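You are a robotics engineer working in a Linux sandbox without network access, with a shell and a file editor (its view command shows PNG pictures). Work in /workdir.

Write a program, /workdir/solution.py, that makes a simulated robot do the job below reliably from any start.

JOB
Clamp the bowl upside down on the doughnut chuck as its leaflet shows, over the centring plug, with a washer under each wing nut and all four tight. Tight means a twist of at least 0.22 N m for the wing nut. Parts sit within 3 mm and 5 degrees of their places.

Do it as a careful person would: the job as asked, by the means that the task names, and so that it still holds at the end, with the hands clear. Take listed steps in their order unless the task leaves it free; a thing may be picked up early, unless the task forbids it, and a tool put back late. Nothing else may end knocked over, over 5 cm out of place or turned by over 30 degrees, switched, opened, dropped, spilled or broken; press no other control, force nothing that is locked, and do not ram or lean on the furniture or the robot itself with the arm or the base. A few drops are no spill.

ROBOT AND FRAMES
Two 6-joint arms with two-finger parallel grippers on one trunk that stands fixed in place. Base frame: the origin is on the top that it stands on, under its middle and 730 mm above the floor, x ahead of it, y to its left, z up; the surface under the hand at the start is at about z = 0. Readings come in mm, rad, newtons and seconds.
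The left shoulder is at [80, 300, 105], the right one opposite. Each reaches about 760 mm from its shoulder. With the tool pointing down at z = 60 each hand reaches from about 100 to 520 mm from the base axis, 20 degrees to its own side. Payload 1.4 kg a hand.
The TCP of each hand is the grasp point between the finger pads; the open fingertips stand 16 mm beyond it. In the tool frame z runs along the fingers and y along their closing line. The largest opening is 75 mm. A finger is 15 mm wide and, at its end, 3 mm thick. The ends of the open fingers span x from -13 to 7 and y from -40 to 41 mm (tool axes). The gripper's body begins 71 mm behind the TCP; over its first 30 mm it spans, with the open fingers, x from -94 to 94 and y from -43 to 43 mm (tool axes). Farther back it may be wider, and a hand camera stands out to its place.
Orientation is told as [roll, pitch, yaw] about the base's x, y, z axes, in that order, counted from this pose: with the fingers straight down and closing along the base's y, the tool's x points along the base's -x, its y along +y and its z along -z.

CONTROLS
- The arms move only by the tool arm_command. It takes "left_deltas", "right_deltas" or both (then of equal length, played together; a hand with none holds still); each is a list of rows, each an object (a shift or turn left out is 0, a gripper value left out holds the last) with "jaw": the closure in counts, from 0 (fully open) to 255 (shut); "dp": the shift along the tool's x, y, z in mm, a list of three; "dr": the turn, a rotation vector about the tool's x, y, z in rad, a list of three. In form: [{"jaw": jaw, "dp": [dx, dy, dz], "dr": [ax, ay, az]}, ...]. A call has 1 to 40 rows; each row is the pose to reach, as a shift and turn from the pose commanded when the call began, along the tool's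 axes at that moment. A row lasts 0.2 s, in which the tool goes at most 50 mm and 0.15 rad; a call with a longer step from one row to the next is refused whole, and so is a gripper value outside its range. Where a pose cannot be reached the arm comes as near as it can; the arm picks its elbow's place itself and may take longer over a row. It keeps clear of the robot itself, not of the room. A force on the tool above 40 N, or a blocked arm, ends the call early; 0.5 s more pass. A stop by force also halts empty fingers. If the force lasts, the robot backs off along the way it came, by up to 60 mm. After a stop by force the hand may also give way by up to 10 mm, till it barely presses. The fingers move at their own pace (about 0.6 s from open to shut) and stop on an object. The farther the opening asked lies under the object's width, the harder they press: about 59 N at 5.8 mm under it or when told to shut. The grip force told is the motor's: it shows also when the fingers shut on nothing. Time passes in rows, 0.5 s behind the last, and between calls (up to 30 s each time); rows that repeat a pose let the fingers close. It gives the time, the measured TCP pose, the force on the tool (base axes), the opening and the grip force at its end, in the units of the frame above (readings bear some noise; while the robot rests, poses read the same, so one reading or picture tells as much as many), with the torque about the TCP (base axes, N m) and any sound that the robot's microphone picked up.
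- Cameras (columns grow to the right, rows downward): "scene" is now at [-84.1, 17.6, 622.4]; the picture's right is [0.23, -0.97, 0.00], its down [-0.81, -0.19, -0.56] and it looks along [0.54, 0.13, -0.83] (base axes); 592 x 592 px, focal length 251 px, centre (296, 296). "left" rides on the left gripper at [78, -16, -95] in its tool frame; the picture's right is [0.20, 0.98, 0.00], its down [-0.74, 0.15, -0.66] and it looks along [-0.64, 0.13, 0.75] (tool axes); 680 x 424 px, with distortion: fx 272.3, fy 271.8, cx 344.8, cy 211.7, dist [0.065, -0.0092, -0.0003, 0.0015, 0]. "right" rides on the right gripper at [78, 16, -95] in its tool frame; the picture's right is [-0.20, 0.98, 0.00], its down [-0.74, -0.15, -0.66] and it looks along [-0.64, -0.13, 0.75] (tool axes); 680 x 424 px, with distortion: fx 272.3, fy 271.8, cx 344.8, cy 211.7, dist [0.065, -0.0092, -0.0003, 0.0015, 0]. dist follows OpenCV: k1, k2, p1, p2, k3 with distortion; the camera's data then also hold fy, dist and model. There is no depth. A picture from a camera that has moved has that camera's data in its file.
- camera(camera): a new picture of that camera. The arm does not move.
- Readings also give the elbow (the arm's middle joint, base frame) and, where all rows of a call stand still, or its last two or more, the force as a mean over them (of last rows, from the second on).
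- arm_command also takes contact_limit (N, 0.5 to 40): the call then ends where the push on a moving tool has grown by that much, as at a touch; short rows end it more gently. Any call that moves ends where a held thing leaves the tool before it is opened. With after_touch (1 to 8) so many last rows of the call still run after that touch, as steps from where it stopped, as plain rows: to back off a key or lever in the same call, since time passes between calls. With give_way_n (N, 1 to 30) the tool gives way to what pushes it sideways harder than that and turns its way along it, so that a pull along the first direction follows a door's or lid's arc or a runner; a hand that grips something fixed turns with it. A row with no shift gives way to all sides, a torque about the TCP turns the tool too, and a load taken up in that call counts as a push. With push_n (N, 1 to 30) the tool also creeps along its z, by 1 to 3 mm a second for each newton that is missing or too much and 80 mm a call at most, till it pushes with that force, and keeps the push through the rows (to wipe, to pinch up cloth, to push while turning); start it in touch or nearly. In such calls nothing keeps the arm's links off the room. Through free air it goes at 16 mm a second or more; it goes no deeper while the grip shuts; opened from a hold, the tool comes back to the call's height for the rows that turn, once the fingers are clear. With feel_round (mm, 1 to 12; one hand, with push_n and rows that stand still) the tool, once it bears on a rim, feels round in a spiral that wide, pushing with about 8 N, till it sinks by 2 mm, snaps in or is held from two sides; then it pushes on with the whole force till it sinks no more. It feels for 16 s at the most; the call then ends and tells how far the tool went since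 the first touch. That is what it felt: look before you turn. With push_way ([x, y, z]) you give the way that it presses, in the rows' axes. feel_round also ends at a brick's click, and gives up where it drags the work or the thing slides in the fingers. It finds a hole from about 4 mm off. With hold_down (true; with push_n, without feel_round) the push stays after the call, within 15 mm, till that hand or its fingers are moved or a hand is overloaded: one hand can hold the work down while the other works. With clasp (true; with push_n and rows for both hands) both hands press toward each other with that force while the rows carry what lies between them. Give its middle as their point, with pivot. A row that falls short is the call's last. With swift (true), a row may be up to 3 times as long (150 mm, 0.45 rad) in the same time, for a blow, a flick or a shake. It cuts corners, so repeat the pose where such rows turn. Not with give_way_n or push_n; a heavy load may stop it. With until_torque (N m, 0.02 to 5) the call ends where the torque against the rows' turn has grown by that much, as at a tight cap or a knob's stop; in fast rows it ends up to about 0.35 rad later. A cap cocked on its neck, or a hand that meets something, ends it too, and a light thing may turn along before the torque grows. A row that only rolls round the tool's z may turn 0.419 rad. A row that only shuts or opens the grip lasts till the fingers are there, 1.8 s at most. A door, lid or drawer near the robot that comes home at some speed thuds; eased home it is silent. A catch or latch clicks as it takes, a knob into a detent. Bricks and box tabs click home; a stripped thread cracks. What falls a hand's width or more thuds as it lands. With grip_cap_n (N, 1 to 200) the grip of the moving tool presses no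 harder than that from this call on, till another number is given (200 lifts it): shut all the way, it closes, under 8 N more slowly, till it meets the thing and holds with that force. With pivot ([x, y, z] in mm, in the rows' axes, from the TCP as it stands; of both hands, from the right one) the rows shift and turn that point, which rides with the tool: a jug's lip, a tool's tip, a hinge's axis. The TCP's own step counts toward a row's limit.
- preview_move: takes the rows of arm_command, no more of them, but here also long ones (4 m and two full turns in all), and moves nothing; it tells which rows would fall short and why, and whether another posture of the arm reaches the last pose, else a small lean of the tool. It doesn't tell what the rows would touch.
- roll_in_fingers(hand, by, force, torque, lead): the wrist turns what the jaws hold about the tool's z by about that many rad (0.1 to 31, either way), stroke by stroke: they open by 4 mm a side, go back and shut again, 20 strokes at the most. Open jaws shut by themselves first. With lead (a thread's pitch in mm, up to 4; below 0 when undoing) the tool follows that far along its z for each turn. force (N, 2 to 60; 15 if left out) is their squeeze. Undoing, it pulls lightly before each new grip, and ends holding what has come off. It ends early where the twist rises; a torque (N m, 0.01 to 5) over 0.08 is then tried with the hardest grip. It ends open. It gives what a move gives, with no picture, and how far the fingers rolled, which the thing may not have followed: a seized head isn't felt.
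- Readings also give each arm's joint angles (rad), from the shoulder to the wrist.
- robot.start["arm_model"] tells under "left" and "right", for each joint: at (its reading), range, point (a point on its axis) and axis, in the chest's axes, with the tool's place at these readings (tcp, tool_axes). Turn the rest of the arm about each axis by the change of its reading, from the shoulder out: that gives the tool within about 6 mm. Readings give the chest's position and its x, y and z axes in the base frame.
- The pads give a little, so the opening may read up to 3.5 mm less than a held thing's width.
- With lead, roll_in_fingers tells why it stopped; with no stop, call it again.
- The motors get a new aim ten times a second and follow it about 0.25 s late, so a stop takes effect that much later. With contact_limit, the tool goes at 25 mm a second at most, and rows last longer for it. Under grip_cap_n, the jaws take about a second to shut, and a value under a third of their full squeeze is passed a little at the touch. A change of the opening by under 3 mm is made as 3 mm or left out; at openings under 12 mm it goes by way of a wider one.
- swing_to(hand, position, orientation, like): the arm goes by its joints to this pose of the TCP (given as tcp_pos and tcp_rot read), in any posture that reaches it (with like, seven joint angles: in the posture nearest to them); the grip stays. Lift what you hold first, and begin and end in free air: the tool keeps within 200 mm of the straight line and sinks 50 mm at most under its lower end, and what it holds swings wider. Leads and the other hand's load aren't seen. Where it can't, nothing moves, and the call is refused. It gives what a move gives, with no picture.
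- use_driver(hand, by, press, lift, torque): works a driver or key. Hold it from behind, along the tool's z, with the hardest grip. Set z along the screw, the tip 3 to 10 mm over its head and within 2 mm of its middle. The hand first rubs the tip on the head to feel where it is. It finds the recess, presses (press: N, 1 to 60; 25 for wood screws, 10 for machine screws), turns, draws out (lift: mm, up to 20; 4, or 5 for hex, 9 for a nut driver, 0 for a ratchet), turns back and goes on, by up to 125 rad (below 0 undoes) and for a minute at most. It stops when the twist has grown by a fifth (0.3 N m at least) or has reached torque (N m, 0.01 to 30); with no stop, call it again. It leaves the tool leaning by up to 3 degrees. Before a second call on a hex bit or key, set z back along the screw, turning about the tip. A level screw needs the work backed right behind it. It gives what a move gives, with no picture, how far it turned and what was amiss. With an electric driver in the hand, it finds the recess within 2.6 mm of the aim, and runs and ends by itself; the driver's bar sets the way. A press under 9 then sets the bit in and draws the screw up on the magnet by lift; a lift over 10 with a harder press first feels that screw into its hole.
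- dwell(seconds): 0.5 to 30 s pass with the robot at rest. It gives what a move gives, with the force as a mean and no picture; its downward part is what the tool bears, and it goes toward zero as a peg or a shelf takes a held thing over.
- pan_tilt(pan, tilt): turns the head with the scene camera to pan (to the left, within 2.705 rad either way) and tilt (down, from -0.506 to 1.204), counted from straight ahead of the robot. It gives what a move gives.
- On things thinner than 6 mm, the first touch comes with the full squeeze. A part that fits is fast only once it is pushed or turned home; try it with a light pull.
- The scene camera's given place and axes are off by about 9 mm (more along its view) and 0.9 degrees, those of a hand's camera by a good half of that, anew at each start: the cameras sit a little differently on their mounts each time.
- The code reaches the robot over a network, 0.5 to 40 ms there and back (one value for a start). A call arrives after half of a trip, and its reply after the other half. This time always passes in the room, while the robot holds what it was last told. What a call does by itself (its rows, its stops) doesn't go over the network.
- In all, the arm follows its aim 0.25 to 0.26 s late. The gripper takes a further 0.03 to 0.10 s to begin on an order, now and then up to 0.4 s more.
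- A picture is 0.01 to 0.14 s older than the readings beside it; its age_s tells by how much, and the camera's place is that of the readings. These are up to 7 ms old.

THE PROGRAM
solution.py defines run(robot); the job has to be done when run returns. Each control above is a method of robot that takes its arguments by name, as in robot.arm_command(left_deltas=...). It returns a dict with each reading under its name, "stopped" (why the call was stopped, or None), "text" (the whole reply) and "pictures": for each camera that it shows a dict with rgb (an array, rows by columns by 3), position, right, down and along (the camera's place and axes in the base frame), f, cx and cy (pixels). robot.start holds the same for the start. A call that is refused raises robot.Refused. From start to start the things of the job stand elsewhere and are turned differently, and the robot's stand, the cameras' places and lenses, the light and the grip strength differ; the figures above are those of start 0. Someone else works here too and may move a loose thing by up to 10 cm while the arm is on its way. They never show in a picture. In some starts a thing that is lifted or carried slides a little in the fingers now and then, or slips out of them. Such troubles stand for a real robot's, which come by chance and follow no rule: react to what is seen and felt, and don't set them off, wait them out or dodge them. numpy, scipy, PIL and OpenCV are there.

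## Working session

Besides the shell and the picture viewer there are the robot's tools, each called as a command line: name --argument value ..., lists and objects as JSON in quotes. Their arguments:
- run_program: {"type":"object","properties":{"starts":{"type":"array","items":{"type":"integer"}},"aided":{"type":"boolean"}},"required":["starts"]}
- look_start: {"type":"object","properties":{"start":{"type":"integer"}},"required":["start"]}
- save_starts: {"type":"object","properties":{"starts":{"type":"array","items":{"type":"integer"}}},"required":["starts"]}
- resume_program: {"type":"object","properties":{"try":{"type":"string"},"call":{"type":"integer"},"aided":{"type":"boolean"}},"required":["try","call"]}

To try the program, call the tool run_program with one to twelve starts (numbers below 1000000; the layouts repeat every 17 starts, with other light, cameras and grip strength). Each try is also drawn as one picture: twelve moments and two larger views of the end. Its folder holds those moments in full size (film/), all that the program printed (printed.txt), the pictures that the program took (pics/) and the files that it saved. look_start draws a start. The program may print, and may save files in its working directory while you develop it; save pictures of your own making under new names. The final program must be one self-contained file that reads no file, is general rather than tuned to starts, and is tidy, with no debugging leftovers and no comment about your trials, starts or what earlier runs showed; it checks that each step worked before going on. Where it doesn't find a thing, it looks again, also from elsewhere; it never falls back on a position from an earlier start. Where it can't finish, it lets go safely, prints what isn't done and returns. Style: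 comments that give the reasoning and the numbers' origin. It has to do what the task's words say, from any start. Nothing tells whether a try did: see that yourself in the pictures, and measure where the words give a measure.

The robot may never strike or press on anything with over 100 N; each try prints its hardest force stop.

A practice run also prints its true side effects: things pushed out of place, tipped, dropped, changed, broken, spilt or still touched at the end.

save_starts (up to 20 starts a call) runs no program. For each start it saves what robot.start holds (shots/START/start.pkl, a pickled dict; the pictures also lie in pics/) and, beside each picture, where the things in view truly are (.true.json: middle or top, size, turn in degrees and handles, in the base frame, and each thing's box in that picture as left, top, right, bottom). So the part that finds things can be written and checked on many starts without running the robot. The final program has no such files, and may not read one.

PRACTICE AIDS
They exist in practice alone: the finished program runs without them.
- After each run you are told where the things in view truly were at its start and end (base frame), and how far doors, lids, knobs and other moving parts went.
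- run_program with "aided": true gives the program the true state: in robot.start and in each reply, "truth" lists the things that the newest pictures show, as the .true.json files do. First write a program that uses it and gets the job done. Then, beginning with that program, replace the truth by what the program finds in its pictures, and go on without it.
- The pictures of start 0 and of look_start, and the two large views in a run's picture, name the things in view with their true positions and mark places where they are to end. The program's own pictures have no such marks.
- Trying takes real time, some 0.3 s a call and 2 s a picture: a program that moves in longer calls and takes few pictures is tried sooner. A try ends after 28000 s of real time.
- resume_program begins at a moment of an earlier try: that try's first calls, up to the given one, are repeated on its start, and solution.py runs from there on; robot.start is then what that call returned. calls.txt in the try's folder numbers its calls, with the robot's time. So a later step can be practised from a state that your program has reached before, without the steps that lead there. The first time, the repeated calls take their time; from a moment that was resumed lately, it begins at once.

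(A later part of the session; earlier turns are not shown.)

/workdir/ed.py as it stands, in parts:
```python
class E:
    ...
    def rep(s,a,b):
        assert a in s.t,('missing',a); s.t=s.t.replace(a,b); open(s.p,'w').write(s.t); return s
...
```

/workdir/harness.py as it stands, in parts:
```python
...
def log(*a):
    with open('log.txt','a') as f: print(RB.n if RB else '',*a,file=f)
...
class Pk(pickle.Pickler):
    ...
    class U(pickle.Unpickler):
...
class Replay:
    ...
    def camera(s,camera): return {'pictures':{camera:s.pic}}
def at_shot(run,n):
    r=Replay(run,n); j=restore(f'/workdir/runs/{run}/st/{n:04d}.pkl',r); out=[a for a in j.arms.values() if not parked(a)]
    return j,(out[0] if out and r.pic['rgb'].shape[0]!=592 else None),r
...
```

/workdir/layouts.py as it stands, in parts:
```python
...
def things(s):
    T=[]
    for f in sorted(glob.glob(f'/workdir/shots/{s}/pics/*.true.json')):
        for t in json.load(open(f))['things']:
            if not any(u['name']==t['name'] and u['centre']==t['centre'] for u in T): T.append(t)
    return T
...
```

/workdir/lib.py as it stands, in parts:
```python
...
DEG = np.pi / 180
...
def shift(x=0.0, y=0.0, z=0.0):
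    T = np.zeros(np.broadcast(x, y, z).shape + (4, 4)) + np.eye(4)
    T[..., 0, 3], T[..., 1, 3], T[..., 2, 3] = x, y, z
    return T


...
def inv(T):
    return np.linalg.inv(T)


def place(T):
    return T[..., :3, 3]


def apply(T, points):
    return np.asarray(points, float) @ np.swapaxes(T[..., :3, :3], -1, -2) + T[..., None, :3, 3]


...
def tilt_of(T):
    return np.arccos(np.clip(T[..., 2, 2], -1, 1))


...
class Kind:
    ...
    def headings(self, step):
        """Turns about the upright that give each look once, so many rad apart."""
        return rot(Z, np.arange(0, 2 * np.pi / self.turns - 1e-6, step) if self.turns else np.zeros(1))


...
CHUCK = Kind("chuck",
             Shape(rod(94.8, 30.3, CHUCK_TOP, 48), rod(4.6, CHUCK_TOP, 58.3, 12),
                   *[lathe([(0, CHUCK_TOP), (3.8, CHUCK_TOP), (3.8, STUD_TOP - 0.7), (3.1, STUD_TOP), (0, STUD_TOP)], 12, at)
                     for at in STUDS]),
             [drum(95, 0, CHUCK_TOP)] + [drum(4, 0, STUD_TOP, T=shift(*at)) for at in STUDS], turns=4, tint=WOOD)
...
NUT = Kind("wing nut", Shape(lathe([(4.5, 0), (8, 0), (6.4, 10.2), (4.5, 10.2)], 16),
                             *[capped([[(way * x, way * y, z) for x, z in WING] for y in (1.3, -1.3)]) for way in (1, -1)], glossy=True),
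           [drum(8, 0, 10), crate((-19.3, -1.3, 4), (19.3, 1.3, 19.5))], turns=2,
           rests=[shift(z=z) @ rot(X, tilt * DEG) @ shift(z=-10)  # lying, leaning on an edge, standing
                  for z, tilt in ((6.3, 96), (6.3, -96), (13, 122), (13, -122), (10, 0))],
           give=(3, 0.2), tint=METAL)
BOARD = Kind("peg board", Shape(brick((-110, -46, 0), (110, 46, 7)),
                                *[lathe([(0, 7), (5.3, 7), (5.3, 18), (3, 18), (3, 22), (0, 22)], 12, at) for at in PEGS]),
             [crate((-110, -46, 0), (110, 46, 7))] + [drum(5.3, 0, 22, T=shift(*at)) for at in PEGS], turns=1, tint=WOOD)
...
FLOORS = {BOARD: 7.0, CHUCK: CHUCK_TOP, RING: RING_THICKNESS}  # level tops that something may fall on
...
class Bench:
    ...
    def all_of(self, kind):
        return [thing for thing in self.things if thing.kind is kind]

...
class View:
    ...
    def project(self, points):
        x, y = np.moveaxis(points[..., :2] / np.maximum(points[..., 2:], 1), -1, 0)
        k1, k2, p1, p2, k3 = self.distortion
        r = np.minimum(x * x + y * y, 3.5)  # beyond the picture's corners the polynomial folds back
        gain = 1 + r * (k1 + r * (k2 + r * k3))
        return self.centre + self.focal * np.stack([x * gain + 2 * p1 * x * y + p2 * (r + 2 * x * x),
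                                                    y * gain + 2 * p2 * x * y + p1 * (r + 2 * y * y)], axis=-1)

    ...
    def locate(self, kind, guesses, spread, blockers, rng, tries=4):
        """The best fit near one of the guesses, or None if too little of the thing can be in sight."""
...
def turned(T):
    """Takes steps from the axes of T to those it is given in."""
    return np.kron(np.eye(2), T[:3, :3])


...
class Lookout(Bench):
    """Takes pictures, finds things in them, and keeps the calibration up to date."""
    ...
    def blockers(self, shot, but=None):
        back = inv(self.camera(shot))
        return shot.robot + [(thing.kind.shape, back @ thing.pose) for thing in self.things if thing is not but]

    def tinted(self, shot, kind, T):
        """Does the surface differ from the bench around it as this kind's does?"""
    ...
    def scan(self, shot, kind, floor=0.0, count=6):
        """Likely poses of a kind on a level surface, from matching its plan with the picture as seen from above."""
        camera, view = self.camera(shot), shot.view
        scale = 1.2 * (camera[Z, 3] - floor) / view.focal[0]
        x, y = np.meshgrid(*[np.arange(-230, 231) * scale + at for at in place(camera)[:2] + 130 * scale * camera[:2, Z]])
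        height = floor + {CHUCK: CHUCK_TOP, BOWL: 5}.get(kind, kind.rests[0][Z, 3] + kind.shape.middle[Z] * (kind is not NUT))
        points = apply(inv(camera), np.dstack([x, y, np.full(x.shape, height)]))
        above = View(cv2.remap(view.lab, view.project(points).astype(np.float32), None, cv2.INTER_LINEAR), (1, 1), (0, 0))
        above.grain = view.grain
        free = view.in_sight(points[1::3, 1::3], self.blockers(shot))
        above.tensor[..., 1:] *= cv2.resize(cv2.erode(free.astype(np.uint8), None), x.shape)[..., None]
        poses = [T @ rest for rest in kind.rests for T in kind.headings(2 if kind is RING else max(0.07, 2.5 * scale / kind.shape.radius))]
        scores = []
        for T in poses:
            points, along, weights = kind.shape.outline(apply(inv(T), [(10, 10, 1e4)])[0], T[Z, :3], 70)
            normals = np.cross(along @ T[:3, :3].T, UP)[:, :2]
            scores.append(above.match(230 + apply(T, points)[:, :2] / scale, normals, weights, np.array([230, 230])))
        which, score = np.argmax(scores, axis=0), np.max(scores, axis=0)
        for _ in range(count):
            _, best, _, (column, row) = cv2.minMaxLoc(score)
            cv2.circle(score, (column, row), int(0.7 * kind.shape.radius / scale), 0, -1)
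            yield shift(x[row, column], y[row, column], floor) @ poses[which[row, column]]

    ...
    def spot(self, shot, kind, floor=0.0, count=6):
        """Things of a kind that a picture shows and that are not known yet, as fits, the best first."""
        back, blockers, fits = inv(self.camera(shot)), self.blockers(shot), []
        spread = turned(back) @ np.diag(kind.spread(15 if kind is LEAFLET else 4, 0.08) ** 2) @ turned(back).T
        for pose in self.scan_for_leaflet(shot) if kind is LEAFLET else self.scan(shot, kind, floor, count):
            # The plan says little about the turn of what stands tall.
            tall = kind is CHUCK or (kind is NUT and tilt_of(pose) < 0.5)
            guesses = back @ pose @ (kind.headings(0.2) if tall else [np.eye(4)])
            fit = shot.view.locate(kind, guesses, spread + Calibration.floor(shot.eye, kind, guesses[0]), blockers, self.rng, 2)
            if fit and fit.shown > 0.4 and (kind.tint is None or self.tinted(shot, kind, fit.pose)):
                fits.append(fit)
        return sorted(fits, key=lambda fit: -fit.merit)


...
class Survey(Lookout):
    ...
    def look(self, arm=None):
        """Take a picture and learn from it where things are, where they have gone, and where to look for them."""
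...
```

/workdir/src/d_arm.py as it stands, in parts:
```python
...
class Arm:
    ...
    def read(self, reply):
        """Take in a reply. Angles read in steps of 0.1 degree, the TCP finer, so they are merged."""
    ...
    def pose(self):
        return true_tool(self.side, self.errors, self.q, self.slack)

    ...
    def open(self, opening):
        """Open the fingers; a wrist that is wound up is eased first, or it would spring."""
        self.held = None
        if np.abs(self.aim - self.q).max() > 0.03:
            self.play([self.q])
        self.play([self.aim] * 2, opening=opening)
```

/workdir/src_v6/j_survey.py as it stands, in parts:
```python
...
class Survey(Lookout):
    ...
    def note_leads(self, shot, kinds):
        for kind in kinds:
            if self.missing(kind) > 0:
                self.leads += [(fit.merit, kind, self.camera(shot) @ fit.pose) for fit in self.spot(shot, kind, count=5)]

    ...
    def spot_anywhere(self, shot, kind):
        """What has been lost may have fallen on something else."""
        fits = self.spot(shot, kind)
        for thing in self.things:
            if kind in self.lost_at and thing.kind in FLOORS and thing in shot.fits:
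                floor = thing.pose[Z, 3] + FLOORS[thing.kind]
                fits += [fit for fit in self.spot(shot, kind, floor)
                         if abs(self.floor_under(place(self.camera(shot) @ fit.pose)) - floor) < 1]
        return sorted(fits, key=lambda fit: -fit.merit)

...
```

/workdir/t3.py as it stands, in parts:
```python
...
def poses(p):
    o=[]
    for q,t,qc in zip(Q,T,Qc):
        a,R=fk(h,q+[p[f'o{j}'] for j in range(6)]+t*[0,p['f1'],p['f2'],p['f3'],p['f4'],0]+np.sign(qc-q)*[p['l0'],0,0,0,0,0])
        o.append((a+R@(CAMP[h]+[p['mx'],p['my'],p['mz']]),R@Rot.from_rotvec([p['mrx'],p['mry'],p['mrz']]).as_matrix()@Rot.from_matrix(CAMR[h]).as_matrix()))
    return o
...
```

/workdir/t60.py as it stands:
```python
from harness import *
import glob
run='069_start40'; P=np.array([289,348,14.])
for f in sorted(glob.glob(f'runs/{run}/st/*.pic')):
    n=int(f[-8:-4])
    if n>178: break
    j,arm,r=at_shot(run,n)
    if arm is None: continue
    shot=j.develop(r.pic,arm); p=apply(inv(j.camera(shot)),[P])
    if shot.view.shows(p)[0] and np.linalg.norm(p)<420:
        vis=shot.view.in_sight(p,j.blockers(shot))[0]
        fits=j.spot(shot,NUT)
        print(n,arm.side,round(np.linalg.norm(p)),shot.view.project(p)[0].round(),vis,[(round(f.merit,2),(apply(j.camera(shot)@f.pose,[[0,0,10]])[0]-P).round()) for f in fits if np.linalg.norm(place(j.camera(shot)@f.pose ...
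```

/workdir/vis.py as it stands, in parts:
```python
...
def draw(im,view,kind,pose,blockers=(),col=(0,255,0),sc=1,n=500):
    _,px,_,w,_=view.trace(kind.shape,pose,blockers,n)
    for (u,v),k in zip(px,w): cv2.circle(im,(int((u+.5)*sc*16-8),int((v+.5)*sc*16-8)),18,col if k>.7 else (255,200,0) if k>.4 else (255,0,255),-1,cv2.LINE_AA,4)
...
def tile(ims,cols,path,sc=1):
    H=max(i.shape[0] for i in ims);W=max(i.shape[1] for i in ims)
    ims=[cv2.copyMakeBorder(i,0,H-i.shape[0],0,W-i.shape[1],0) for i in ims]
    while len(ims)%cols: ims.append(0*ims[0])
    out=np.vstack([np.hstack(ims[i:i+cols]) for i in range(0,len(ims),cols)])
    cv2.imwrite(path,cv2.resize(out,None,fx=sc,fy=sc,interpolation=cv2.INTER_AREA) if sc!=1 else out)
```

View /workdir/view/c.png

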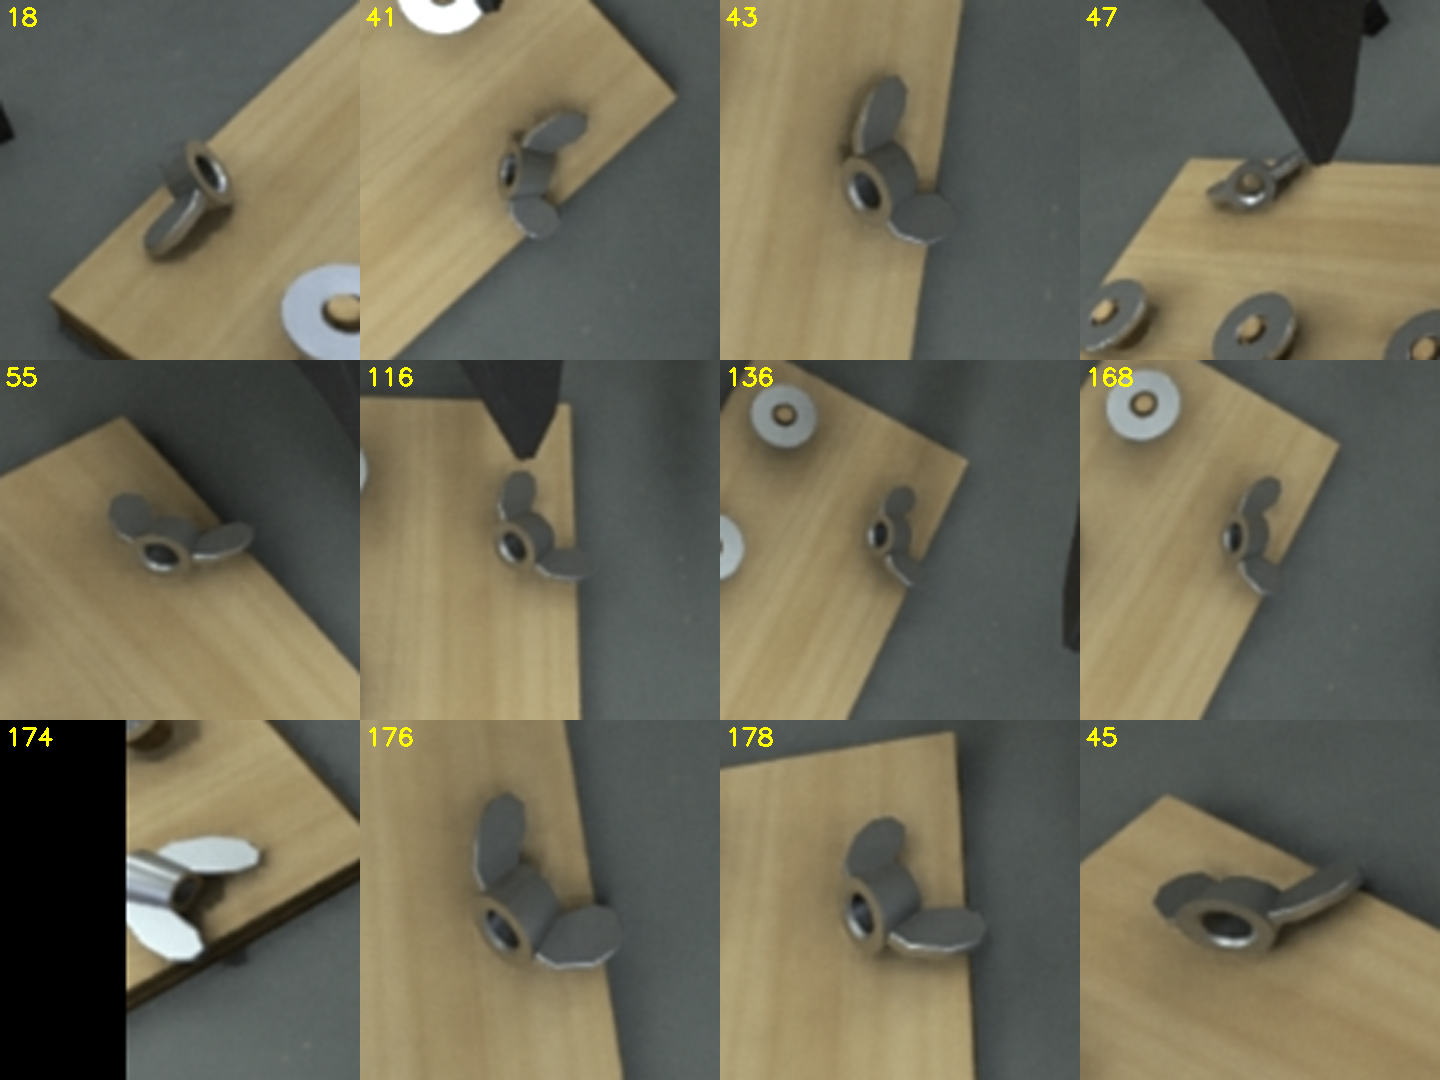

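```bash
cd /workdir; grep -n "FLOORS" src/*.py | cut -c1-220; sed -n '/def floor_under/,/^$/p' src/f_bench.py; cat t41.py | head -40; cat layouts.py | head -30
```

```text
src/f_bench.py:6:FLOORS = {BOARD: 7.0, CHUCK: CHUCK_TOP, RING: RING_THICKNESS}  # level tops that something may fall on
src/f_bench.py:70:            top = thing.pose[Z, 3] + FLOORS.get(thing.kind, np.inf)
src/j_survey.py:152:            if kind in self.lost_at and thing.kind in FLOORS and thing in shot.fits:
src/j_survey.py:153:                floor = thing.pose[Z, 3] + FLOORS[thing.kind]
    def floor_under(self, point):
        """The height of what a loose thing there would rest on."""
        tops = [0.0]
        for thing in self.things:
            top = thing.pose[Z, 3] + FLOORS.get(thing.kind, np.inf)
            if top < point[Z] + 4 and distance_to(thing.obstacles()[:1], np.array([[*point[:2], top - 1]]))[0] < 0:
                tops.append(top)
        return max(tops)

from t17 import *
def one(s):
    L=world(s); L.__class__=Worker; out=[]; t0=time.time(); C=L.chuck.pose
    for kind,S in [(PLUG,(0,0,0)),(BOWL,(0,0,0)),(RING,(0,0,0))]+[(WASHER,S) for S in STUDS]+[(NUT,S) for S in STUDS]:
        c=L.goal_costs(kind,S); G=L.goal(kind,S); txt=f'[{free_strides(c).max()*15+15}]' if kind is NUT else ''
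        try:
            for _ in range(5):
                leg=L.plan([t for t in L.all_of(kind) if not t.done],c.min(1))
                if isinstance(leg,Rake):
                    txt+=f'rake{leg.move[:2].round()}('
                    for _ in range(4):
                        P,rc=L.ways_to_rake(leg); g=L.plan(L.all_of(RING),rc.min(1)); L.things.remove(g.thing); a=L.number(g.arm); txt+=f'{g.arm.side[0]}{180-tilt_of(g.thing.pose@g.take@g.grasp)/DEG:.0f}'
                        if g.put is None: break
                        L.enter(RING,g.put,np.ones(6)); txt+=f'{place(g.put)[:2].round()}'
                    P,rc=L.ways_to_rake(leg,g.grasp[None]); k=np.argmin(rc[a]); T=P[k]@g.grasp; txt+=f'>lean{180-tilt_of(T)/DEG:.0f} tilt{k//24*6} tcp{place(T).round()} q{g.arm.posture(T).round(2)} c{rc[a].min():.0f}),'
                    L.enter(RING,shift(*L.free_spots(RING,1)[0]),np.ones(6)); txt+=f'{L.free_spots(RING,3)}'; t=L.all_of(kind)[0]; t.pose=shift(*leg.move)@t.pose; continue
                L.things.remove(leg.thing)
                if isinstance(leg,Push):
                    T=leg.thing.pose@leg.start; txt+=f'drag{leg.arm.side[0]}{180-tilt_of(T)/DEG:.0f}roll{np.arctan2(T[2,1],-T[2,0])/DEG:.0f}z{T[2,3]:.0f}{leg.move[:2].round()},'
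                    L.enter(kind,shift(*leg.move)@leg.thing.pose,np.ones(6)); continue
                T=leg.thing.pose@leg.take@leg.grasp; a=L.number(leg.arm)
                if leg.put is None:
                    at=G.poses[np.argmin(L.goal_costs(kind,S,leg.grasp[None])[a,:,0])]
                    txt+=f'{leg.arm.side[0].upper()}{180-tilt_of(T)/DEG:.0f}>{180-tilt_of(at@leg.grasp)/DEG:.0f}'; break
                P=leg.put; txt+=f'{leg.arm.side[0]}{180-tilt_of(T)/DEG:.0f}>{180-tilt_of(P@leg.grasp)/DEG:.0f}'+(f't{tilt_of(P)/DEG:.0f}' if kind is NUT else '')+','
                if kind is NUT and tilt_of(P)<.6: P=shift(*place(P)[:2])@rot(Z,heading(P[:3,0]))
                L.enter(kind,P,np.ones(6))
        except Setback: txt+='FAIL'; [L.things.remove(t) for t in [t for t in L.all_of(kind) if not t.done][:1]]
        L.enter(kind,C@shift(S[0],S[1],HOME.get(kind,94)),np.ones(6)).done=True; out.append(txt)
    print(s%17,f'{time.time()-t0:.0f}s',*out[:3],'|',*out[3:7],'|',*out[7:],flush=True)
if __name__=='__main__': Pool(2).map(one,[int(a) for a in sys.argv[1:]] or range(17,34),1)
import json,glob,numpy as np,cv2
CH={0:(632,59),1:(303,-287),2:(281,-181),3:(355,-135),4:(306,-401),5:(198,-388),6:(340,-131),7:(360,-146),8:(364,-128),9:(348,-131),10:(370,-127),11:(297,-363),12:(336,-126),13:(477,-284),14:(300,-378),15:(610,48),16:(300,-382)}
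def things(s):
    T=[]
    for f in sorted(glob.glob(f'/workdir/shots/{s}/pics/*.true.json')):
        for t in json.load(open(f))['things']:
            if not any(u['name']==t['name'] and u['centre']==t['centre'] for u in T): T.append(t)
    return T
if __name__=='__main__':
    ims=[];k=0.235
    for s in range(17):
        im=np.full((270,370,3),255,np.uint8);P=lambda x,y:(int(170-y*k),int(240-x*k))
        for b in (300,-300):
            cv2.circle(im,P(60,b),int(50*k),(0,0,0),-1);cv2.circle(im,P(60,b),int(410*k),(220,220,220),1);cv2.circle(im,P(60,b),int(640*k),(220,220,220),1)
        cv2.circle(im,P(0,0),int(50*k),(0,0,0),1);cv2.circle(im,P(*CH[s]),int(95*k),(0,0,255),2)
        for t in things(s):
            x,y,z=t['centre'];n=t['name'];a=np.radians(t['yaw']);R=np.array([[np.cos(a),-np.sin(a)],[np.sin(a),np.cos(a)]])
            col={'centring plug':(0,180,180),'turned bowl':(0,100,255),'plywood clamp ring':(0,130,0),'steel washer':(255,0,0),'wing nut':(255,0,255)}.get(n,(120,120,120))
            if n in('centring plug','turned bowl','plywood clamp ring','steel washer'): cv2.circle(im,P(x,y),int(t['size'][0]/2*k),col,1)
            else:
                sz=t['size'][:2] if 'spindle' not in n else (18,177)
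                cv2.polylines(im,[np.array([P(*(R@np.array([i*sz[0],j*sz[1]])/2+[x,y])) for i,j in((1,1),(1,-1),(-1,-1),(-1,1))])],True,col,1)
                if n=='wing nut': cv2.putText(im,str(t['tilt']) if t['tilt']!=96 else '',P(x,y-20),0,0.3,col,1)
        cv2.putText(im,str(s),(3,14),0,0.5,(0,0,0),1);cv2.rectangle(im,(0,0),(369,269),(0,0,0),1);ims.append(im)
    ims+=[ims[0]*0+255]*3
    cv2.imwrite('view/layouts.png',np.vstack([np.hstack(ims[i:i+4]) for i in range(0,20,4)]))
```

```bash
cd /workdir; cat > t62.py <<'E'
from layouts import *
import os
S=sorted(int(s) for s in os.listdir('shots') if s.isdigit()); print(S)
for L in range(17):
    T=[]
    for s in S:
        if s%17==L:
            for t in things(s):
                if not any(u['name']==t['name'] and np.linalg.norm(np.subtract(u['centre'],t['centre']))<8 for u in T): T.append(t)
    f=lambda n:[(*map(int,t['centre']),t.get('tilt')) for t in T if t['name']==n]
    print(L,'nuts',f('wing nut'),'| washers z',[w[2:] for w in f('steel washer')],'plug',[w[2:] for w in f('centring plug')],'bowl',[w[2:] for w in f('turned bowl')],'ring',[w[2:] for w in f('plywood clamp ring')])
E
python3 t62.py
```

```text
[0, 1, 2, 3, 4, 5, 6, 7, 8, 9, 10, 11, 12, 13, 14, 15, 16]
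0 nuts [(380, -68, 6, 96), (450, 123, 6, 96), (329, -46, 6, 96), (161, -109, 6, 96)] | washers z [(19, 0), (19, 0), (19, 0), (19, 0)] plug [(13, 0)] bowl [(28, 0)] ring [(19, 8)]
1 nuts [(121, 121, 6, 96), (262, -11, 6, 96), (498, -33, 6, 96), (382, -132, 6, 96)] | washers z [(19, 0), (19, 0), (19, 0), (19, 0)] plug [(13, 0)] bowl [(28, 0)] ring [(21, 9)]
2 nuts [(395, 128, 6, 96), (461, 80, 6, 96), (276, 406, 6, 96), (142, 236, 6, 96)] | washers z [(19, 0), (19, 0), (19, 0), (19, 0)] plug [(13, 0)] bowl [(28, 0)] ring [(16, 6)]
3 nuts [(217, 177, 6, 96), (503, 81, 6, 96), (356, 335, 14, 115), (394, 245, 10, 0)] | washers z [(19, 0), (19, 0), (19, 0), (19, 0)] plug [(13, 0)] bowl [(28, 0)] ring [(17, 7)]
4 nuts [(263, 216, 6, 96), (214, -82, 6, 96), (195, -232, 6, 96), (298, -273, 6, 96)] | washers z [(19, 0), (19, 0), (19, 0), (19, 0)] plug [(13, 0)] bowl [(28, 0)] ring [(6, 0)]
5 nuts [(122, 220, 6, 96), (70, -81, 6, 96), (160, -87, 6, 96), (148, -214, 6, 96)] | washers z [(19, 0), (19, 0), (19, 0), (19, 0)] plug [(13, 0)] bowl [(28, 0)] ring [(6, 0)]
6 nuts [(420, 125, 6, 96), (289, 348, 14, 115), (368, 135, 6, 96), (488, 103, 6, 96)] | washers z [(19, 0), (19, 0), (19, 0), (19, 0)] plug [(13, 0)] bowl [(28, 0)] ring [(17, 6)]
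7 nuts [(168, 262, 6, 96), (513, 93, 6, 96), (301, 479, 6, 96), (215, 118, 6, 96)] | washers z [(19, 0), (19, 0), (19, 0), (19, 0)] plug [(13, 0)] bowl [(28, 0)] ring [(18, 7)]
8 nuts [(144, 287, 6, 96), (413, 158, 6, 96), (161, 348, 6, 96), (360, 165, 6, 96)] | washers z [(19, 0), (19, 0), (19, 0), (19, 0)] plug [(13, 0)] bowl [(28, 0)] ring [(17, 7)]
9 nuts [(172, 207, 6, 96), (556, 133, 6, 96), (320, -11, 6, 96)] | washers z [(19, 0), (19, 0), (19, 0), (19, 0)] plug [(13, 0)] bowl [(28, 0)] ring [(21, 9)]
10 nuts [(233, 458, 6, 96), (283, 461, 6, 96), (172, 224, 6, 96), (530, 135, 6, 96)] | washers z [(19, 0), (19, 0), (19, 0), (19, 0)] plug [(13, 0)] bowl [(28, 0)] ring [(16, 6)]
11 nuts [(159, -138, 6, 96), (217, -179, 6, 96), (218, -94, 6, 96), (443, -107, 6, 96)] | washers z [(19, 0), (19, 0), (19, 0), (19, 0)] plug [(13, 0)] bowl [(28, 0)] ring [(18, 7)]
12 nuts [(160, 138, 6, 96), (336, 301, 13, 124), (159, 18, 6, 96)] | washers z [(19, 0), (19, 0), (19, 0), (19, 0)] plug [(13, 0)] bowl [(28, 0)] ring [(22, 0)]
13 nuts [(309, -45, 6, 96), (178, 22, 6, 96), (462, -105, 6, 96), (289, -112, 6, 96)] | washers z [(19, 0), (19, 0), (19, 0), (19, 0)] plug [(13, 0)] bowl [(28, 0)] ring [(6, 0)]
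14 nuts [(319, -19, 6, 96), (302, 239, 6, 96), (307, 155, 6, 96), (481, 73, 6, 96)] | washers z [(19, 0), (19, 0), (19, 0), (19, 0)] plug [(13, 0)] bowl [(28, 0)] ring [(6, 0)]
15 nuts [(334, -51, 6, 96), (262, -131, 6, 96), (393, -29, 6, 96), (125, 64, 6, 96)] | washers z [(19, 0), (19, 0), (19, 0), (19, 0)] plug [(13, 0)] bowl [(28, 0)] ring [(15, 6)]
16 nuts [(301, -113, 6, 96), (92, -159, 6, 96), (203, -180, 6, 96), (344, -249, 6, 96)] | washers z [(19, 0), (19, 0), (19, 0), (19, 0)] plug [(13, 0)] bowl [(28, 0)] ring [(6, 0)]
```

```bash
cd /workdir; cat > e4.py <<'E'
from ed import E
E('src/j_survey.py').rep('''        """What has been lost may have fallen on something else."""''','''        """A nut may lie on the peg board, and what has been lost may have fallen on anything."""''').rep('''            if kind in self.lost_at and thing.kind in FLOORS and thing in shot.fits:''','''            if (kind in self.lost_at or (kind, thing.kind) == (NUT, BOARD)) and thing.kind in FLOORS and thing in shot.fits:''').rep('''for fit in self.spot(shot, kind, count=5)]''','''for fit in self.spot_anywhere(shot, kind)]''')
E
python3 e4.py; python3 build.py; sed -i 's/shot=j.develop(r.pic,arm); p=/shot=j.look(arm); p=/; s/fits=j.spot(shot,NUT)/fits=j.spot_anywhere(shot,NUT)/; s/(round(f.merit,2)/(float(round(f.merit,2))/' t60.py; python3 t60.py | cut -c1-150
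```

```text
8 left 302 [616.  74.] True [(0.28, array([-7., -4.,  2.]))]
18 left 263 [243.  78.] True [(0.26, array([ 8., 18., -7.])), (0.18, array([-6., 15., -1.])), (0.16, array([-32.,   7.,  -5.])), (0.15, array([-20.,  
39 left 252 [428. 225.] False []
41 left 253 [401. 136.] True [(0.5, array([-1.,  3.,  6.])), (0.26, array([ 8., 15., -8.])), (0.23, array([ 7., 17., -2.]))]
43 left 215 [391.  82.] True [(0.54, array([-1.,  2.,  5.])), (0.52, array([ 1.,  1., -1.])), (0.24, array([ 6., 15., -0.]))]
45 left 253 [589. 202.] True [(0.27, array([-4., 10.,  2.])), (0.23, array([-7., 10.,  1.])), (0.23, array([-6., 17., -4.])), (0.21, array([9., 0., 2.
47 left 305 [438. 188.] True [(0.47, array([-1.,  4., -7.])), (0.37, array([-5., -3., -0.]))]
55 left 274 [493. 186.] True [(0.25, array([-5., 11.,  3.])), (0.21, array([-5., -0., -5.])), (0.2, array([-5., 15., -4.])), (0.15, array([ 5., -0., -
57 left 287 [406. 368.] False []
63 left 374 [515. 319.] False []
73 left 209 [642.   9.] True [(0.27, array([-4., 16., -6.])), (0.15, array([ 0., 14.,  4.]))]
75 left 311 [224. 274.] False []
89 left 298 [572. 173.] True [(0.24, array([-18.,  10.,   1.])), (0.24, array([ 7., 16., -2.])), (0.22, array([ 7., 12.,  6.])), (0.2, array([-7.,  9.
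108 left 403 [158. 389.] False []
116 left 253 [413. 166.] True [(0.24, array([-7., -3.,  1.])), (0.22, array([-5., -2., -5.])), (0.2, array([-19.,  -0.,  -2.])), (0.05, array([ 5., 11
136 left 299 [311. 199.] True [(0.19, array([-5.,  7.,  5.])), (0.15, array([-8., -0., -4.])), (0.09, array([5., 8., 6.])), (0.07, array([ 5., 12., -1
168 left 316 [401.  99.] True [(0.25, array([ 7., 17., -8.])), (0.23, array([-4., 14., -3.])), (0.22, array([ 6., 15., -2.])), (0.2, array([-6., -2., 
174 left 369 [663. 269.] True [(0.84, array([-3.,  1., -4.])), (0.82, array([-2.,  1., -2.]))]
176 left 194 [379.  60.] True [(0.58, array([ 0.,  1., -1.])), (0.52, array([ 1.,  1., -4.])), (0.25, array([ 7., 16., -9.])), (0.22, array([ 7., 16.,
178 left 196 [430. 105.] False [(0.25, array([-4.,  6.,  4.])), (0.16, array([  6., -18.,  -5.])), (0.13, array([-1.,  8.,  7.]))]
```

```bash
cd /workdir; cat > t63.py <<'E'
from harness import *
import glob,re
# all holds in the wind of the last runs: turn, lean, width
for run in sorted(glob.glob('runs/06[2-9]*')):
    try: L=open(run+'/log.txt').read().split('\n')
    except: continue
    out=[]
    for a,b in zip(L,L[1:]):
        m=re.search(r'reach (\w+) turn (\d+) lean (\S+)',a)
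        if m and 'shut' in b: out.append(f'{int(m[2])%12}/{float(m[3]):.0f}:{float(b.split()[2]):.0f}')
    print(run[5:],*out)
E
python3 t63.py; awk '$1>=839 && $1<=884' runs/069_start40/log.txt | cut -c1-150 | grep -v 'turn 4 '
```

```text
063_start34
063_start49
064_start49
065_start49
066_start49
067_start49
068_start49 7/46:14 0/85:0 8/78:14 5/70:12 7/56:12 7/56:13 8/78:11 7/56:14 5/70:14 5/78:13 7/50:20 8/70:19 6/70:13 5/70:12 7/50:14 7/70:14
069_start40 7/2:14 7/18:13 7/2:37 7/2:14 7/32:13 7/2:13 7/18:14 7/2:14 7/50:13
069_start41 7/2:13 7/2:37 7/2:14 7/-5:14 7/18:14 7/2:13 7/2:14 7/-5:13 7/50:13 7/10:13 7/2:14 7/10:14 7/18:13 7/2:14 7/2:13 7/2:13
839 look right leafl 0.57 ring 0.65 washe 0.82 wing  0.62 wing  0.56 | miss
839 drive 2 43 True z 93.9 yaw 16 seen 1 None
841 look right ring 0.85 chuck 0.66 bowl 0.54 washe 0.58 washe 0.83 wing  0.53 wing  0.28 wing  0.42 | miss
842 settle 1.35 in 0
842 reach right turn 7 lean 2.5
843 shut 36.6 49.7 [ 297.37 -191.21  113.29] lean 2
843 SETBACK the fingers closed to 37 mm on the wing nut
845 close look wing nut [ 297.96 -191.06   94.29]
847 look right leafl 0.74 ring 0.77 bowl 0.57 washe 0.72 wing  0.42 washe 0.75 wing  0.54 wing  0.62 | miss
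849 look right leafl 0.49 ring 0.85 bowl 0.54 chuck 0.68 washe 0.63 washe 0.84 wing  0.29 wing  0.39 wing  0.53 | miss
850 settle 0.34 in 0
850 reach right turn 7 lean 2.5
851 shut 13.6 50.4 [ 299.14 -191.47  113.5 ] lean 3
879 stroke right 120 -> 112 z 93.0 twist 0.58 0.61 w 13.6
883 look right ring 0.70 bowl 0.59 washe 0.52 washe 0.67 wing  0.56 wing  0.54 | miss
883 drive 1 107 True z 94.1 yaw -67 seen 1 None
```

```bash
cd /workdir; sed -n '/^class View/,$p' src/g_sight.py
```

```text
class View:
    """One picture. All poses here are in its camera's frame."""

    def __init__(self, lab, focal, centre, distortion=(0, 0, 0, 0, 0), up=-UP):
        self.up = up
        self.lab, self.focal, self.centre, self.distortion = lab, np.array(focal), np.array(centre), distortion
        self.size = np.array(lab.shape[1::-1])
        slopes = [cv2.Sobel(lab, -1, 1 - k, k, scale=1 / 8) for k in (0, 1)]
        xx, xy, yy = [(slopes[i] * slopes[j]).sum(2) for i, j in ((0, 0), (0, 1), (1, 1))]
        self.tensor = np.dstack([xx + yy + 1e-6, xx - yy, 2 * xy])
        # Most of a picture is plain, so the median slope is its grain; an edge has to stand out from that.
        self.grain = max(1.0, 2.5 * float(np.sqrt(np.median(xx + yy))))

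    @classmethod
    def of(cls, picture):
        lab = cv2.cvtColor(picture["rgb"].astype(np.float32) / 255, cv2.COLOR_RGB2Lab)
        return cls(cv2.GaussianBlur(lab, (0, 0), 0.6) * np.float32([1, 1.5, 1.5]),
                   (picture["f"], picture.get("fy", picture["f"])), (picture["cx"], picture["cy"]),
                   picture.get("dist", (0, 0, 0, 0, 0)), camera_pose(picture)[Z, :3])

    def project(self, points):
        x, y = np.moveaxis(points[..., :2] / np.maximum(points[..., 2:], 1), -1, 0)
        k1, k2, p1, p2, k3 = self.distortion
        r = np.minimum(x * x + y * y, 3.5)  # beyond the picture's corners the polynomial folds back
        gain = 1 + r * (k1 + r * (k2 + r * k3))
        return self.centre + self.focal * np.stack([x * gain + 2 * p1 * x * y + p2 * (r + 2 * x * x),
                                                    y * gain + 2 * p2 * x * y + p1 * (r + 2 * y * y)], axis=-1)

    def shows(self, points, border=3):
        pixels = self.project(points)
        return (points[..., Z] > 20) & (pixels > border).all(-1) & (pixels < self.size - 1 - border).all(-1)

    def in_sight(self, points, blockers, border=3):
        """Which points show and are not hidden by one of the blockers, each a shape and its pose."""
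        seen = self.shows(points, border)
        for shape, pose in blockers:
            back = inv(pose)
            seen[seen] = ~shape.hides(place(back), apply(back, points[seen]))
        return seen

    def motion(self, points, origin):
        """Pixels that points move per step [shift, turn about origin] of their body."""
        moves = np.concatenate([np.broadcast_to(np.eye(3), (len(points), 3, 3)),
                                np.cross(np.eye(3), (points - origin)[:, None])], axis=1)
        return (self.project(points[:, None] + 1e-3 * moves) - self.project(points)[:, None]).swapaxes(1, 2) * 1e3

    def trace(self, shape, pose, blockers, count):
        """The edges in sight: points, pixels, normals in the picture, weights, and the share in sight."""
        points, along, weights = shape.outline(place(inv(pose)), self.up @ pose[:3, :3], count)
        points, along = apply(pose, points), along @ pose[:3, :3].T
        seen = self.in_sight(points, blockers)
        points, pixels = points[seen], self.project(points[seen])
        normals = unit(self.project(points + 0.1 * along[seen]) - pixels)[:, ::-1] * [1, -1]
        return points, pixels, normals, weights[seen], seen.sum() / max(len(seen), 1)

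    def agreement(self, tensor, cos, sin):
        """0 to 1: is there an edge whose normal's doubled angle has this cosine and sine?"""
        total = tensor[..., 0]
        aligned = np.maximum((tensor[..., 1] * cos + tensor[..., 2] * sin) / total, 0)
        return total / (total + self.grain ** 2) * aligned ** 2

    def responses(self):
        """For eight directions: is such an edge within a pixel or two? Busy places count less."""
        maps = [cv2.blur(cv2.dilate(self.agreement(self.tensor, float(np.cos(a)), float(np.sin(a))), None), (3, 3))
                for a in np.arange(8) * np.pi / 4]
        return np.array(maps) - cv2.blur(np.mean(maps, axis=0), (15, 15))

    def match(self, pixels, normals, weights, reach):
        """How well an outline agrees with the picture at each shift of up to reach = (columns, rows)."""
        total, span = np.zeros(2 * reach[::-1] + 1, np.float32), 2 * reach + 1
        directions = np.round(heading(normals) * 8 / np.pi).astype(int) % 8
        corners = np.round(pixels).astype(int) - reach
        lows, highs = np.maximum(corners, 0), np.minimum(corners + span, self.size)
        for k, weight, (x, y), (x0, y0), (x1, y1) in zip(directions, weights.tolist(), corners, lows, highs):
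            total[y0 - y:y1 - y, x0 - x:x1 - x] += weight * self.responses[k, y0:y1, x0:x1]
        return total / weights.sum()

    def edges(self, pixels, normals, reach):
        """Along each normal: the distance to the likeliest edge within reach, and how clear it is."""
        steps = np.arange(-reach - 1, reach + 1.01, 0.5)
        lines = pixels[:, None] + steps[:, None] * normals[:, None]
        profile = sum(cv2.remap(self.lab, (lines + t * normals[:, None, ::-1] * [1, -1]).astype(np.float32), None,
                                cv2.INTER_CUBIC, borderMode=cv2.BORDER_REPLICATE) for t in (-1.2, 0, 1.2))
        slope = np.linalg.norm(profile[:, 2:] - profile[:, :-2], axis=2)
        before, here, after, steps = slope[:, :-2], slope[:, 1:-1], slope[:, 2:], steps[2:-2]
        merit = ((here > before) & (here >= after)) * np.sqrt(here) * np.exp(-(steps / reach) ** 2)
        best = np.arange(len(pixels)), merit.argmax(1)
        offsets = steps[best[1]] + np.clip(0.25 * (after - before)[best] / np.maximum((2 * here - before - after)[best], 1e-6), -0.5, 0.5)
        tensor = cv2.remap(self.tensor, (pixels + offsets[:, None] * normals)[:, None].astype(np.float32), None,
                           cv2.INTER_LINEAR, borderMode=cv2.BORDER_REPLICATE)[:, 0]
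        doubled = 2 * heading(normals)
        return offsets, (merit[best] > 0) * self.agreement(tensor, np.cos(doubled), np.sin(doubled))

    def refine(self, kind, pose, guess, spread, blockers):
        """Draw a pose on to the edges near it. The guess, with its covariance, holds what they leave open."""
        prior = np.linalg.inv(spread)
        for reach in (5, 4, 3, 3, 2, 2, 2):
            points, pixels, normals, weights, shown = self.trace(kind.shape, pose, blockers, 200)
            if len(points) < 12:
                return None
            offsets, clear = self.edges(pixels, normals, reach)
            J = (normals[:, None] @ self.motion(points, place(pose)))[:, 0]
            if not kind.turns:
                J[:, 3:] -= np.outer(J[:, 3:] @ pose[:3, Z], pose[:3, Z])
            # Edges are good to about half a pixel, but points closer than 3 pixels repeat each other.
            density = min(1.0, np.median(np.linalg.norm(pixels[:, None] - pixels, axis=2)) / 90)
            step = np.zeros(6)
            for _ in range(4):
                w = density * weights * clear / 0.5 ** 2 / (1 + ((offsets - J @ step) / (0.3 * reach)) ** 2)
                step = np.linalg.solve(J.T * w @ J + prior, J.T * w @ offsets + prior @ gap(pose, guess))
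            pose, offsets = moved(pose, step), offsets - J @ step
        support = np.average(clear * np.exp(-0.5 * offsets ** 2), weights=weights)
        slope, miss = np.split(np.linalg.qr(np.c_[J, offsets] * np.sqrt(w)[:, None], mode="r")[:6], [6], axis=1)
        return Fit(pose, support, shown, slope, miss[:, 0])

    def locate(self, kind, guesses, spread, blockers, rng, tries=4):
        """The best fit near one of the guesses, or None if too little of the thing can be in sight."""
        root, options = np.linalg.cholesky(spread), []
        for guess in guesses:
            corners = apply(guess, kind.shape.corners[::len(kind.shape.corners) // 30 + 1])
            corners = corners[self.shows(corners, border=-40)]
            if not len(corners):
                continue
            # Sliding the outline covers 16 pixels either way. What else is open takes random poses.
            moves = self.motion(corners, place(guess))
            slide = moves.mean(0)
            sizes = np.linalg.svd((moves @ root).reshape(-1, 6), compute_uv=False) / np.sqrt(len(corners))
            count = int(min(300, np.maximum(sizes / [5, 5, 0.8, 0.8, 0.8, 0.8][:len(sizes)], 1).prod()))
            across = slide @ spread @ slide.T + np.eye(2)
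            reach = np.minimum(3.5 * np.sqrt(np.diag(across)), 16).astype(int)
            for step in np.vstack([np.zeros(6), rng.normal(0, 1.2, (count - 1, 6)) @ root.T]):
                _, pixels, normals, weights, shown = self.trace(kind.shape, moved(guess, step), blockers, 90)
                if shown > 0.18 and len(pixels) > 10:
                    _, score, _, at = cv2.minMaxLoc(self.match(pixels, normals, weights, reach))
                    step = step + spread @ slide.T @ np.linalg.solve(across, at - reach)
                    options.append((score * min(1, 0.5 + shown), moved(guess, step), guess))
        fits = []
        for _, pose, guess in sorted(options, key=lambda o: -o[0])[:tries]:
            fit = self.refine(kind, pose, guess, spread, blockers)
            if fit is not None:
                doubt = np.sum(np.linalg.solve(root, gap(guess, fit.pose)) ** 2)
                fits.append((fit.merit - 0.003 * doubt, fit, guess))
        if not fits:
            return None
        _, fit, guess = max(fits, key=lambda f: f[0])
        axis = fit.pose[:3, Z]
        if kind is RING and axis @ spread[3:, 3:] @ axis > 0.04 ** 2:
            turn = self.turn_of_holes(fit.pose, blockers)
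            if turn is None:
                return fit._replace(slope=fit.slope @ block_diag(np.eye(3), np.eye(3) - np.outer(axis, axis)))
            pose = fit.pose @ rot(Z, turn)
            return self.refine(kind, pose, guess @ rot(Z, heading((inv(guess) @ pose)[:3, X])), spread, blockers)
        return fit

    def turn_of_holes(self, pose, blockers):
        """The holes are too little of the ring's outline to lead a fit, but they are dark: how far off are they?"""
        points = apply(pose @ rot(Z, np.arange(360) * DEG), [STUDS[0] + RING_THICKNESS * UP])[:, 0]
        light = cv2.remap(self.lab[..., 0], self.project(points)[None].astype(np.float32), None, cv2.INTER_LINEAR)[0]
        dark = (1 - light / (median_filter(light, 21, mode="wrap") + 1)) * self.in_sight(points, blockers)
        dark = np.sort(uniform_filter(dark, 5, mode="wrap").reshape(4, 90), axis=0)[-2:].mean(axis=0)
        return wrap(np.argmax(dark) * DEG, np.pi / 2) if dark.max() > 0.17 else None
```

```bash
cd /workdir; cat > t64.py <<'E'
from harness import *
run='069_start40'; P=np.array([289,348,14.])
j,arm,r=at_shot(run,181); nut=min(j.all_of(NUT),key=lambda t:np.linalg.norm(t.middle-P)); T=nut.pose; print(T.round(2),tilt_of(T)/DEG)
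ims=[]
for n in (18,41,43,45,47,55,116,136,168,174,176,178):
    j,arm,r=at_shot(run,n); j.things=[t for t in j.things if t.kind is not NUT]; shot=j.look(arm); back=inv(j.camera(shot))
    spread=turned(back)@np.diag(np.array([3,3,2,.1,.1,.1])**2)@turned(back).T
    f=shot.view.locate(NUT,[back@T],spread,j.blockers(shot),j.rng,4); U=j.camera(shot)@f.pose
    print(n,round(f.merit,2),round(f.support,2),round(f.shown,2),j.tinted(shot,NUT,f.pose),(place(U)-place(T)).round(1),U[2,:3].round(2))
    im=bgr(r.pic,3); draw(im,shot.view,NUT,f.pose,j.blockers(shot),sc=3,n=200); c,rw=(3*shot.view.project(apply(back,[P]))[0]).astype(int)
    im=cv2.copyMakeBorder(im,150,150,150,150,0)[rw:rw+300,c:c+300][::-1,::-1].copy(); cv2.putText(im,str(n),(5,25),0,.8,(0,255,255),2); ims.append(im)
tile(ims,4,'view/c.png',1)
E
python3 t64.py
```

```text
[[ -0.57   0.17   0.8  281.86]
 [  0.82   0.19   0.54 344.1 ]
 [ -0.06   0.97  -0.24  14.86]
 [  0.     0.     0.     1.  ]] 104.1270078732202
18 0.38 0.38 1.0 True [-0.6 -0.1  0.1] [-0.13  0.97 -0.21]
41 0.53 0.53 1.0 True [-0.7 -0.1 -0.3] [-0.02  0.96 -0.28]
43 0.51 0.51 1.0 True [ 0.7  0.2 -0.3] [-0.02  0.93 -0.36]
45 0.49 0.49 1.0 True [-0.9  1.4  0.7] [-0.01  0.93 -0.37]
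47 0.31 0.31 0.94 True [-0.4  0.8  0.2] [-0.06  0.96 -0.26]
55 0.49 0.49 1.0 True [-0.6  0.2 -0.1] [-0.    0.95 -0.31]
116 0.44 0.44 1.0 True [ 0.6  0.1 -0.2] [-0.07  0.96 -0.27]
136 0.4 0.4 1.0 True [ 0.7  0.2 -0.1] [-0.07  0.96 -0.28]
168 0.46 0.46 1.0 True [ 0.1 -0.6 -0.2] [-0.07  0.97 -0.23]
174 0.81 0.81 0.86 True [-1.7  0.6  1.3] [ 0.01  0.92 -0.39]
176 0.57 0.57 1.0 True [-0.7 -0.2  1.5] [-0.04  0.96 -0.29]
178 0.55 0.55 1.0 True [0.4 1.  0.2] [-0.02  0.93 -0.36]
```

View /workdir/view/c.png

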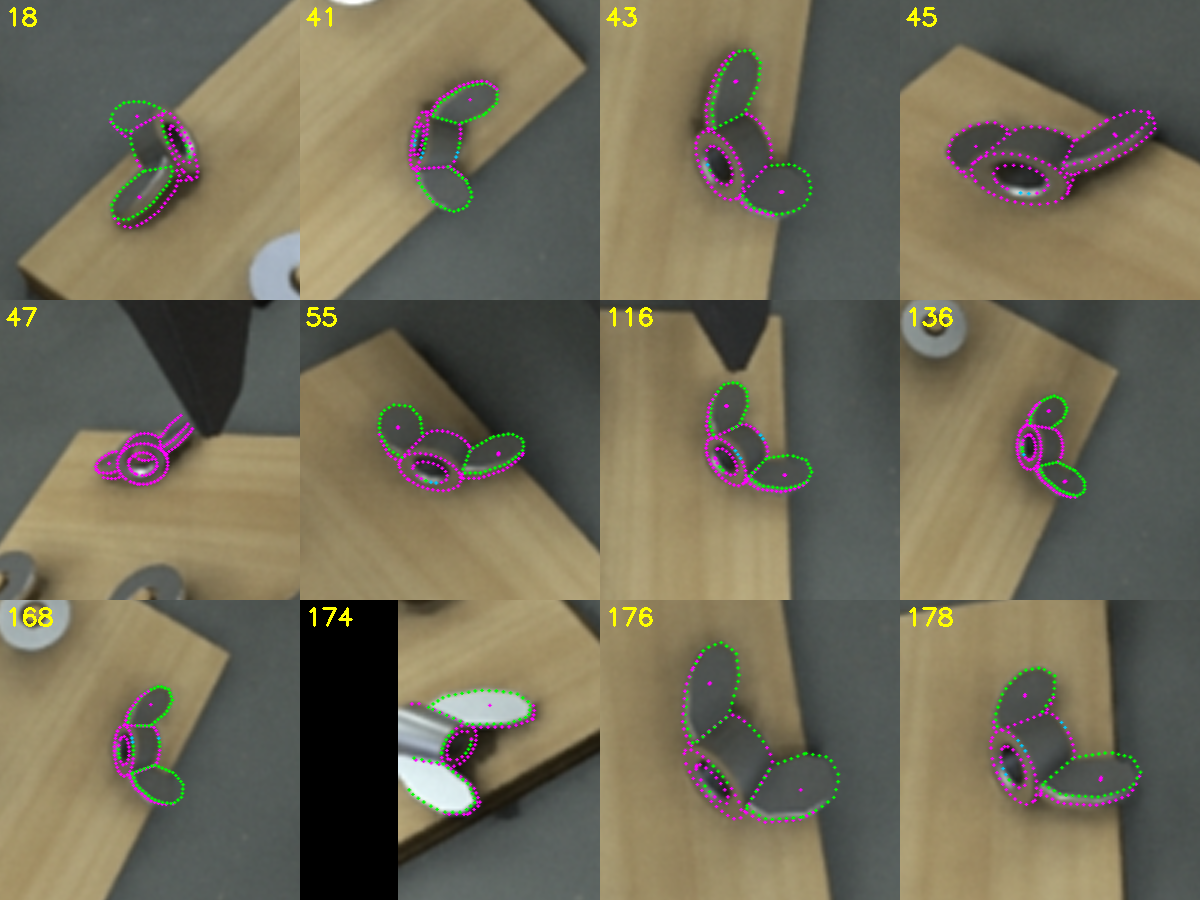

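```bash
cd /workdir; cat > t65.py <<'E'
from harness import *
import inspect,textwrap
run='069_start40'; P=np.array([289,348,14.])
src=textwrap.dedent(inspect.getsource(Lookout.scan)).replace("yield shift(x[row, column], y[row, column], floor) @ poses[which[row, column]]","yield ALT(scores,row,column,x,y,floor,poses)")
def ALT(scores,row,column,x,y,floor,poses):
    r=R; win=np.array([s[max(row-r,0):row+r+1,max(column-r,0):column+r+1] for s in scores]); best=win.max(axis=(1,2)); out=[]
    for k in np.argsort(-best)[:K]:
        a,b=np.unravel_index(win[k].argmax(),win[k].shape); a+=max(row-r,0); b+=max(column-r,0); out.append(shift(x[a,b],y[a,b],floor)@poses[k])
    return np.array(out)
exec(src); Lookout.scan=scan
src=textwrap.dedent(inspect.getsource(Lookout.spot)).replace("tall = kind is CHUCK or (kind is NUT and tilt_of(pose) < 0.5)","tall = tilt_of(pose[0])<.5").replace("guesses = back @ pose @ (kind.headings(0.2) if tall else [np.eye(4)])","guesses = np.concatenate([back@pose, back@pose[0]@kind.headings(0.2)]) if tall else back@pose").replace("self.rng, 2)","self.rng, TR)")
exec(src); Lookout.spot=spot
S=[]
for n in (18,41,43,45,47,55,116,136,168,176):
    j,arm,r=at_shot(run,n); j.things=[t for t in j.things if t.kind is not NUT]; S.append((j,j.look(arm)))
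for K,R,TR in ((1,0,2),(4,0,2),(4,6,2),(8,6,3),(16,8,4)):
    t=time.process_time()
    print(K,R,TR,[float(round(max([f.merit for f in j.spot(shot,NUT,7) if np.linalg.norm(place(j.camera(shot)@f.pose)-P)<20]+[0]),2)) for j,shot in S],round((time.process_time()-t)/len(S),1))
E
python3 t65.py
```

```text
1 0 2 [0.0, 0.5, 0.54, 0.2, 0.36, 0.26, 0.23, 0.19, 0.18, 0.57] 2.1
4 0 2 [0.0, 0.5, 0.51, 0.27, 0.36, 0.27, 0.23, 0.19, 0.17, 0.58] 2.3
4 6 2 [0.0, 0.5, 0.54, 0.5, 0.37, 0.44, 0.24, 0.2, 0.19, 0.55] 2.5
8 6 3 [0.0, 0.5, 0.54, 0.5, 0.36, 0.43, 0.24, 0.28, 0.38, 0.59] 3.1
16 8 4 [0.2, 0.5, 0.54, 0.53, 0.37, 0.5, 0.41, 0.28, 0.38, 0.59] 4.1
```

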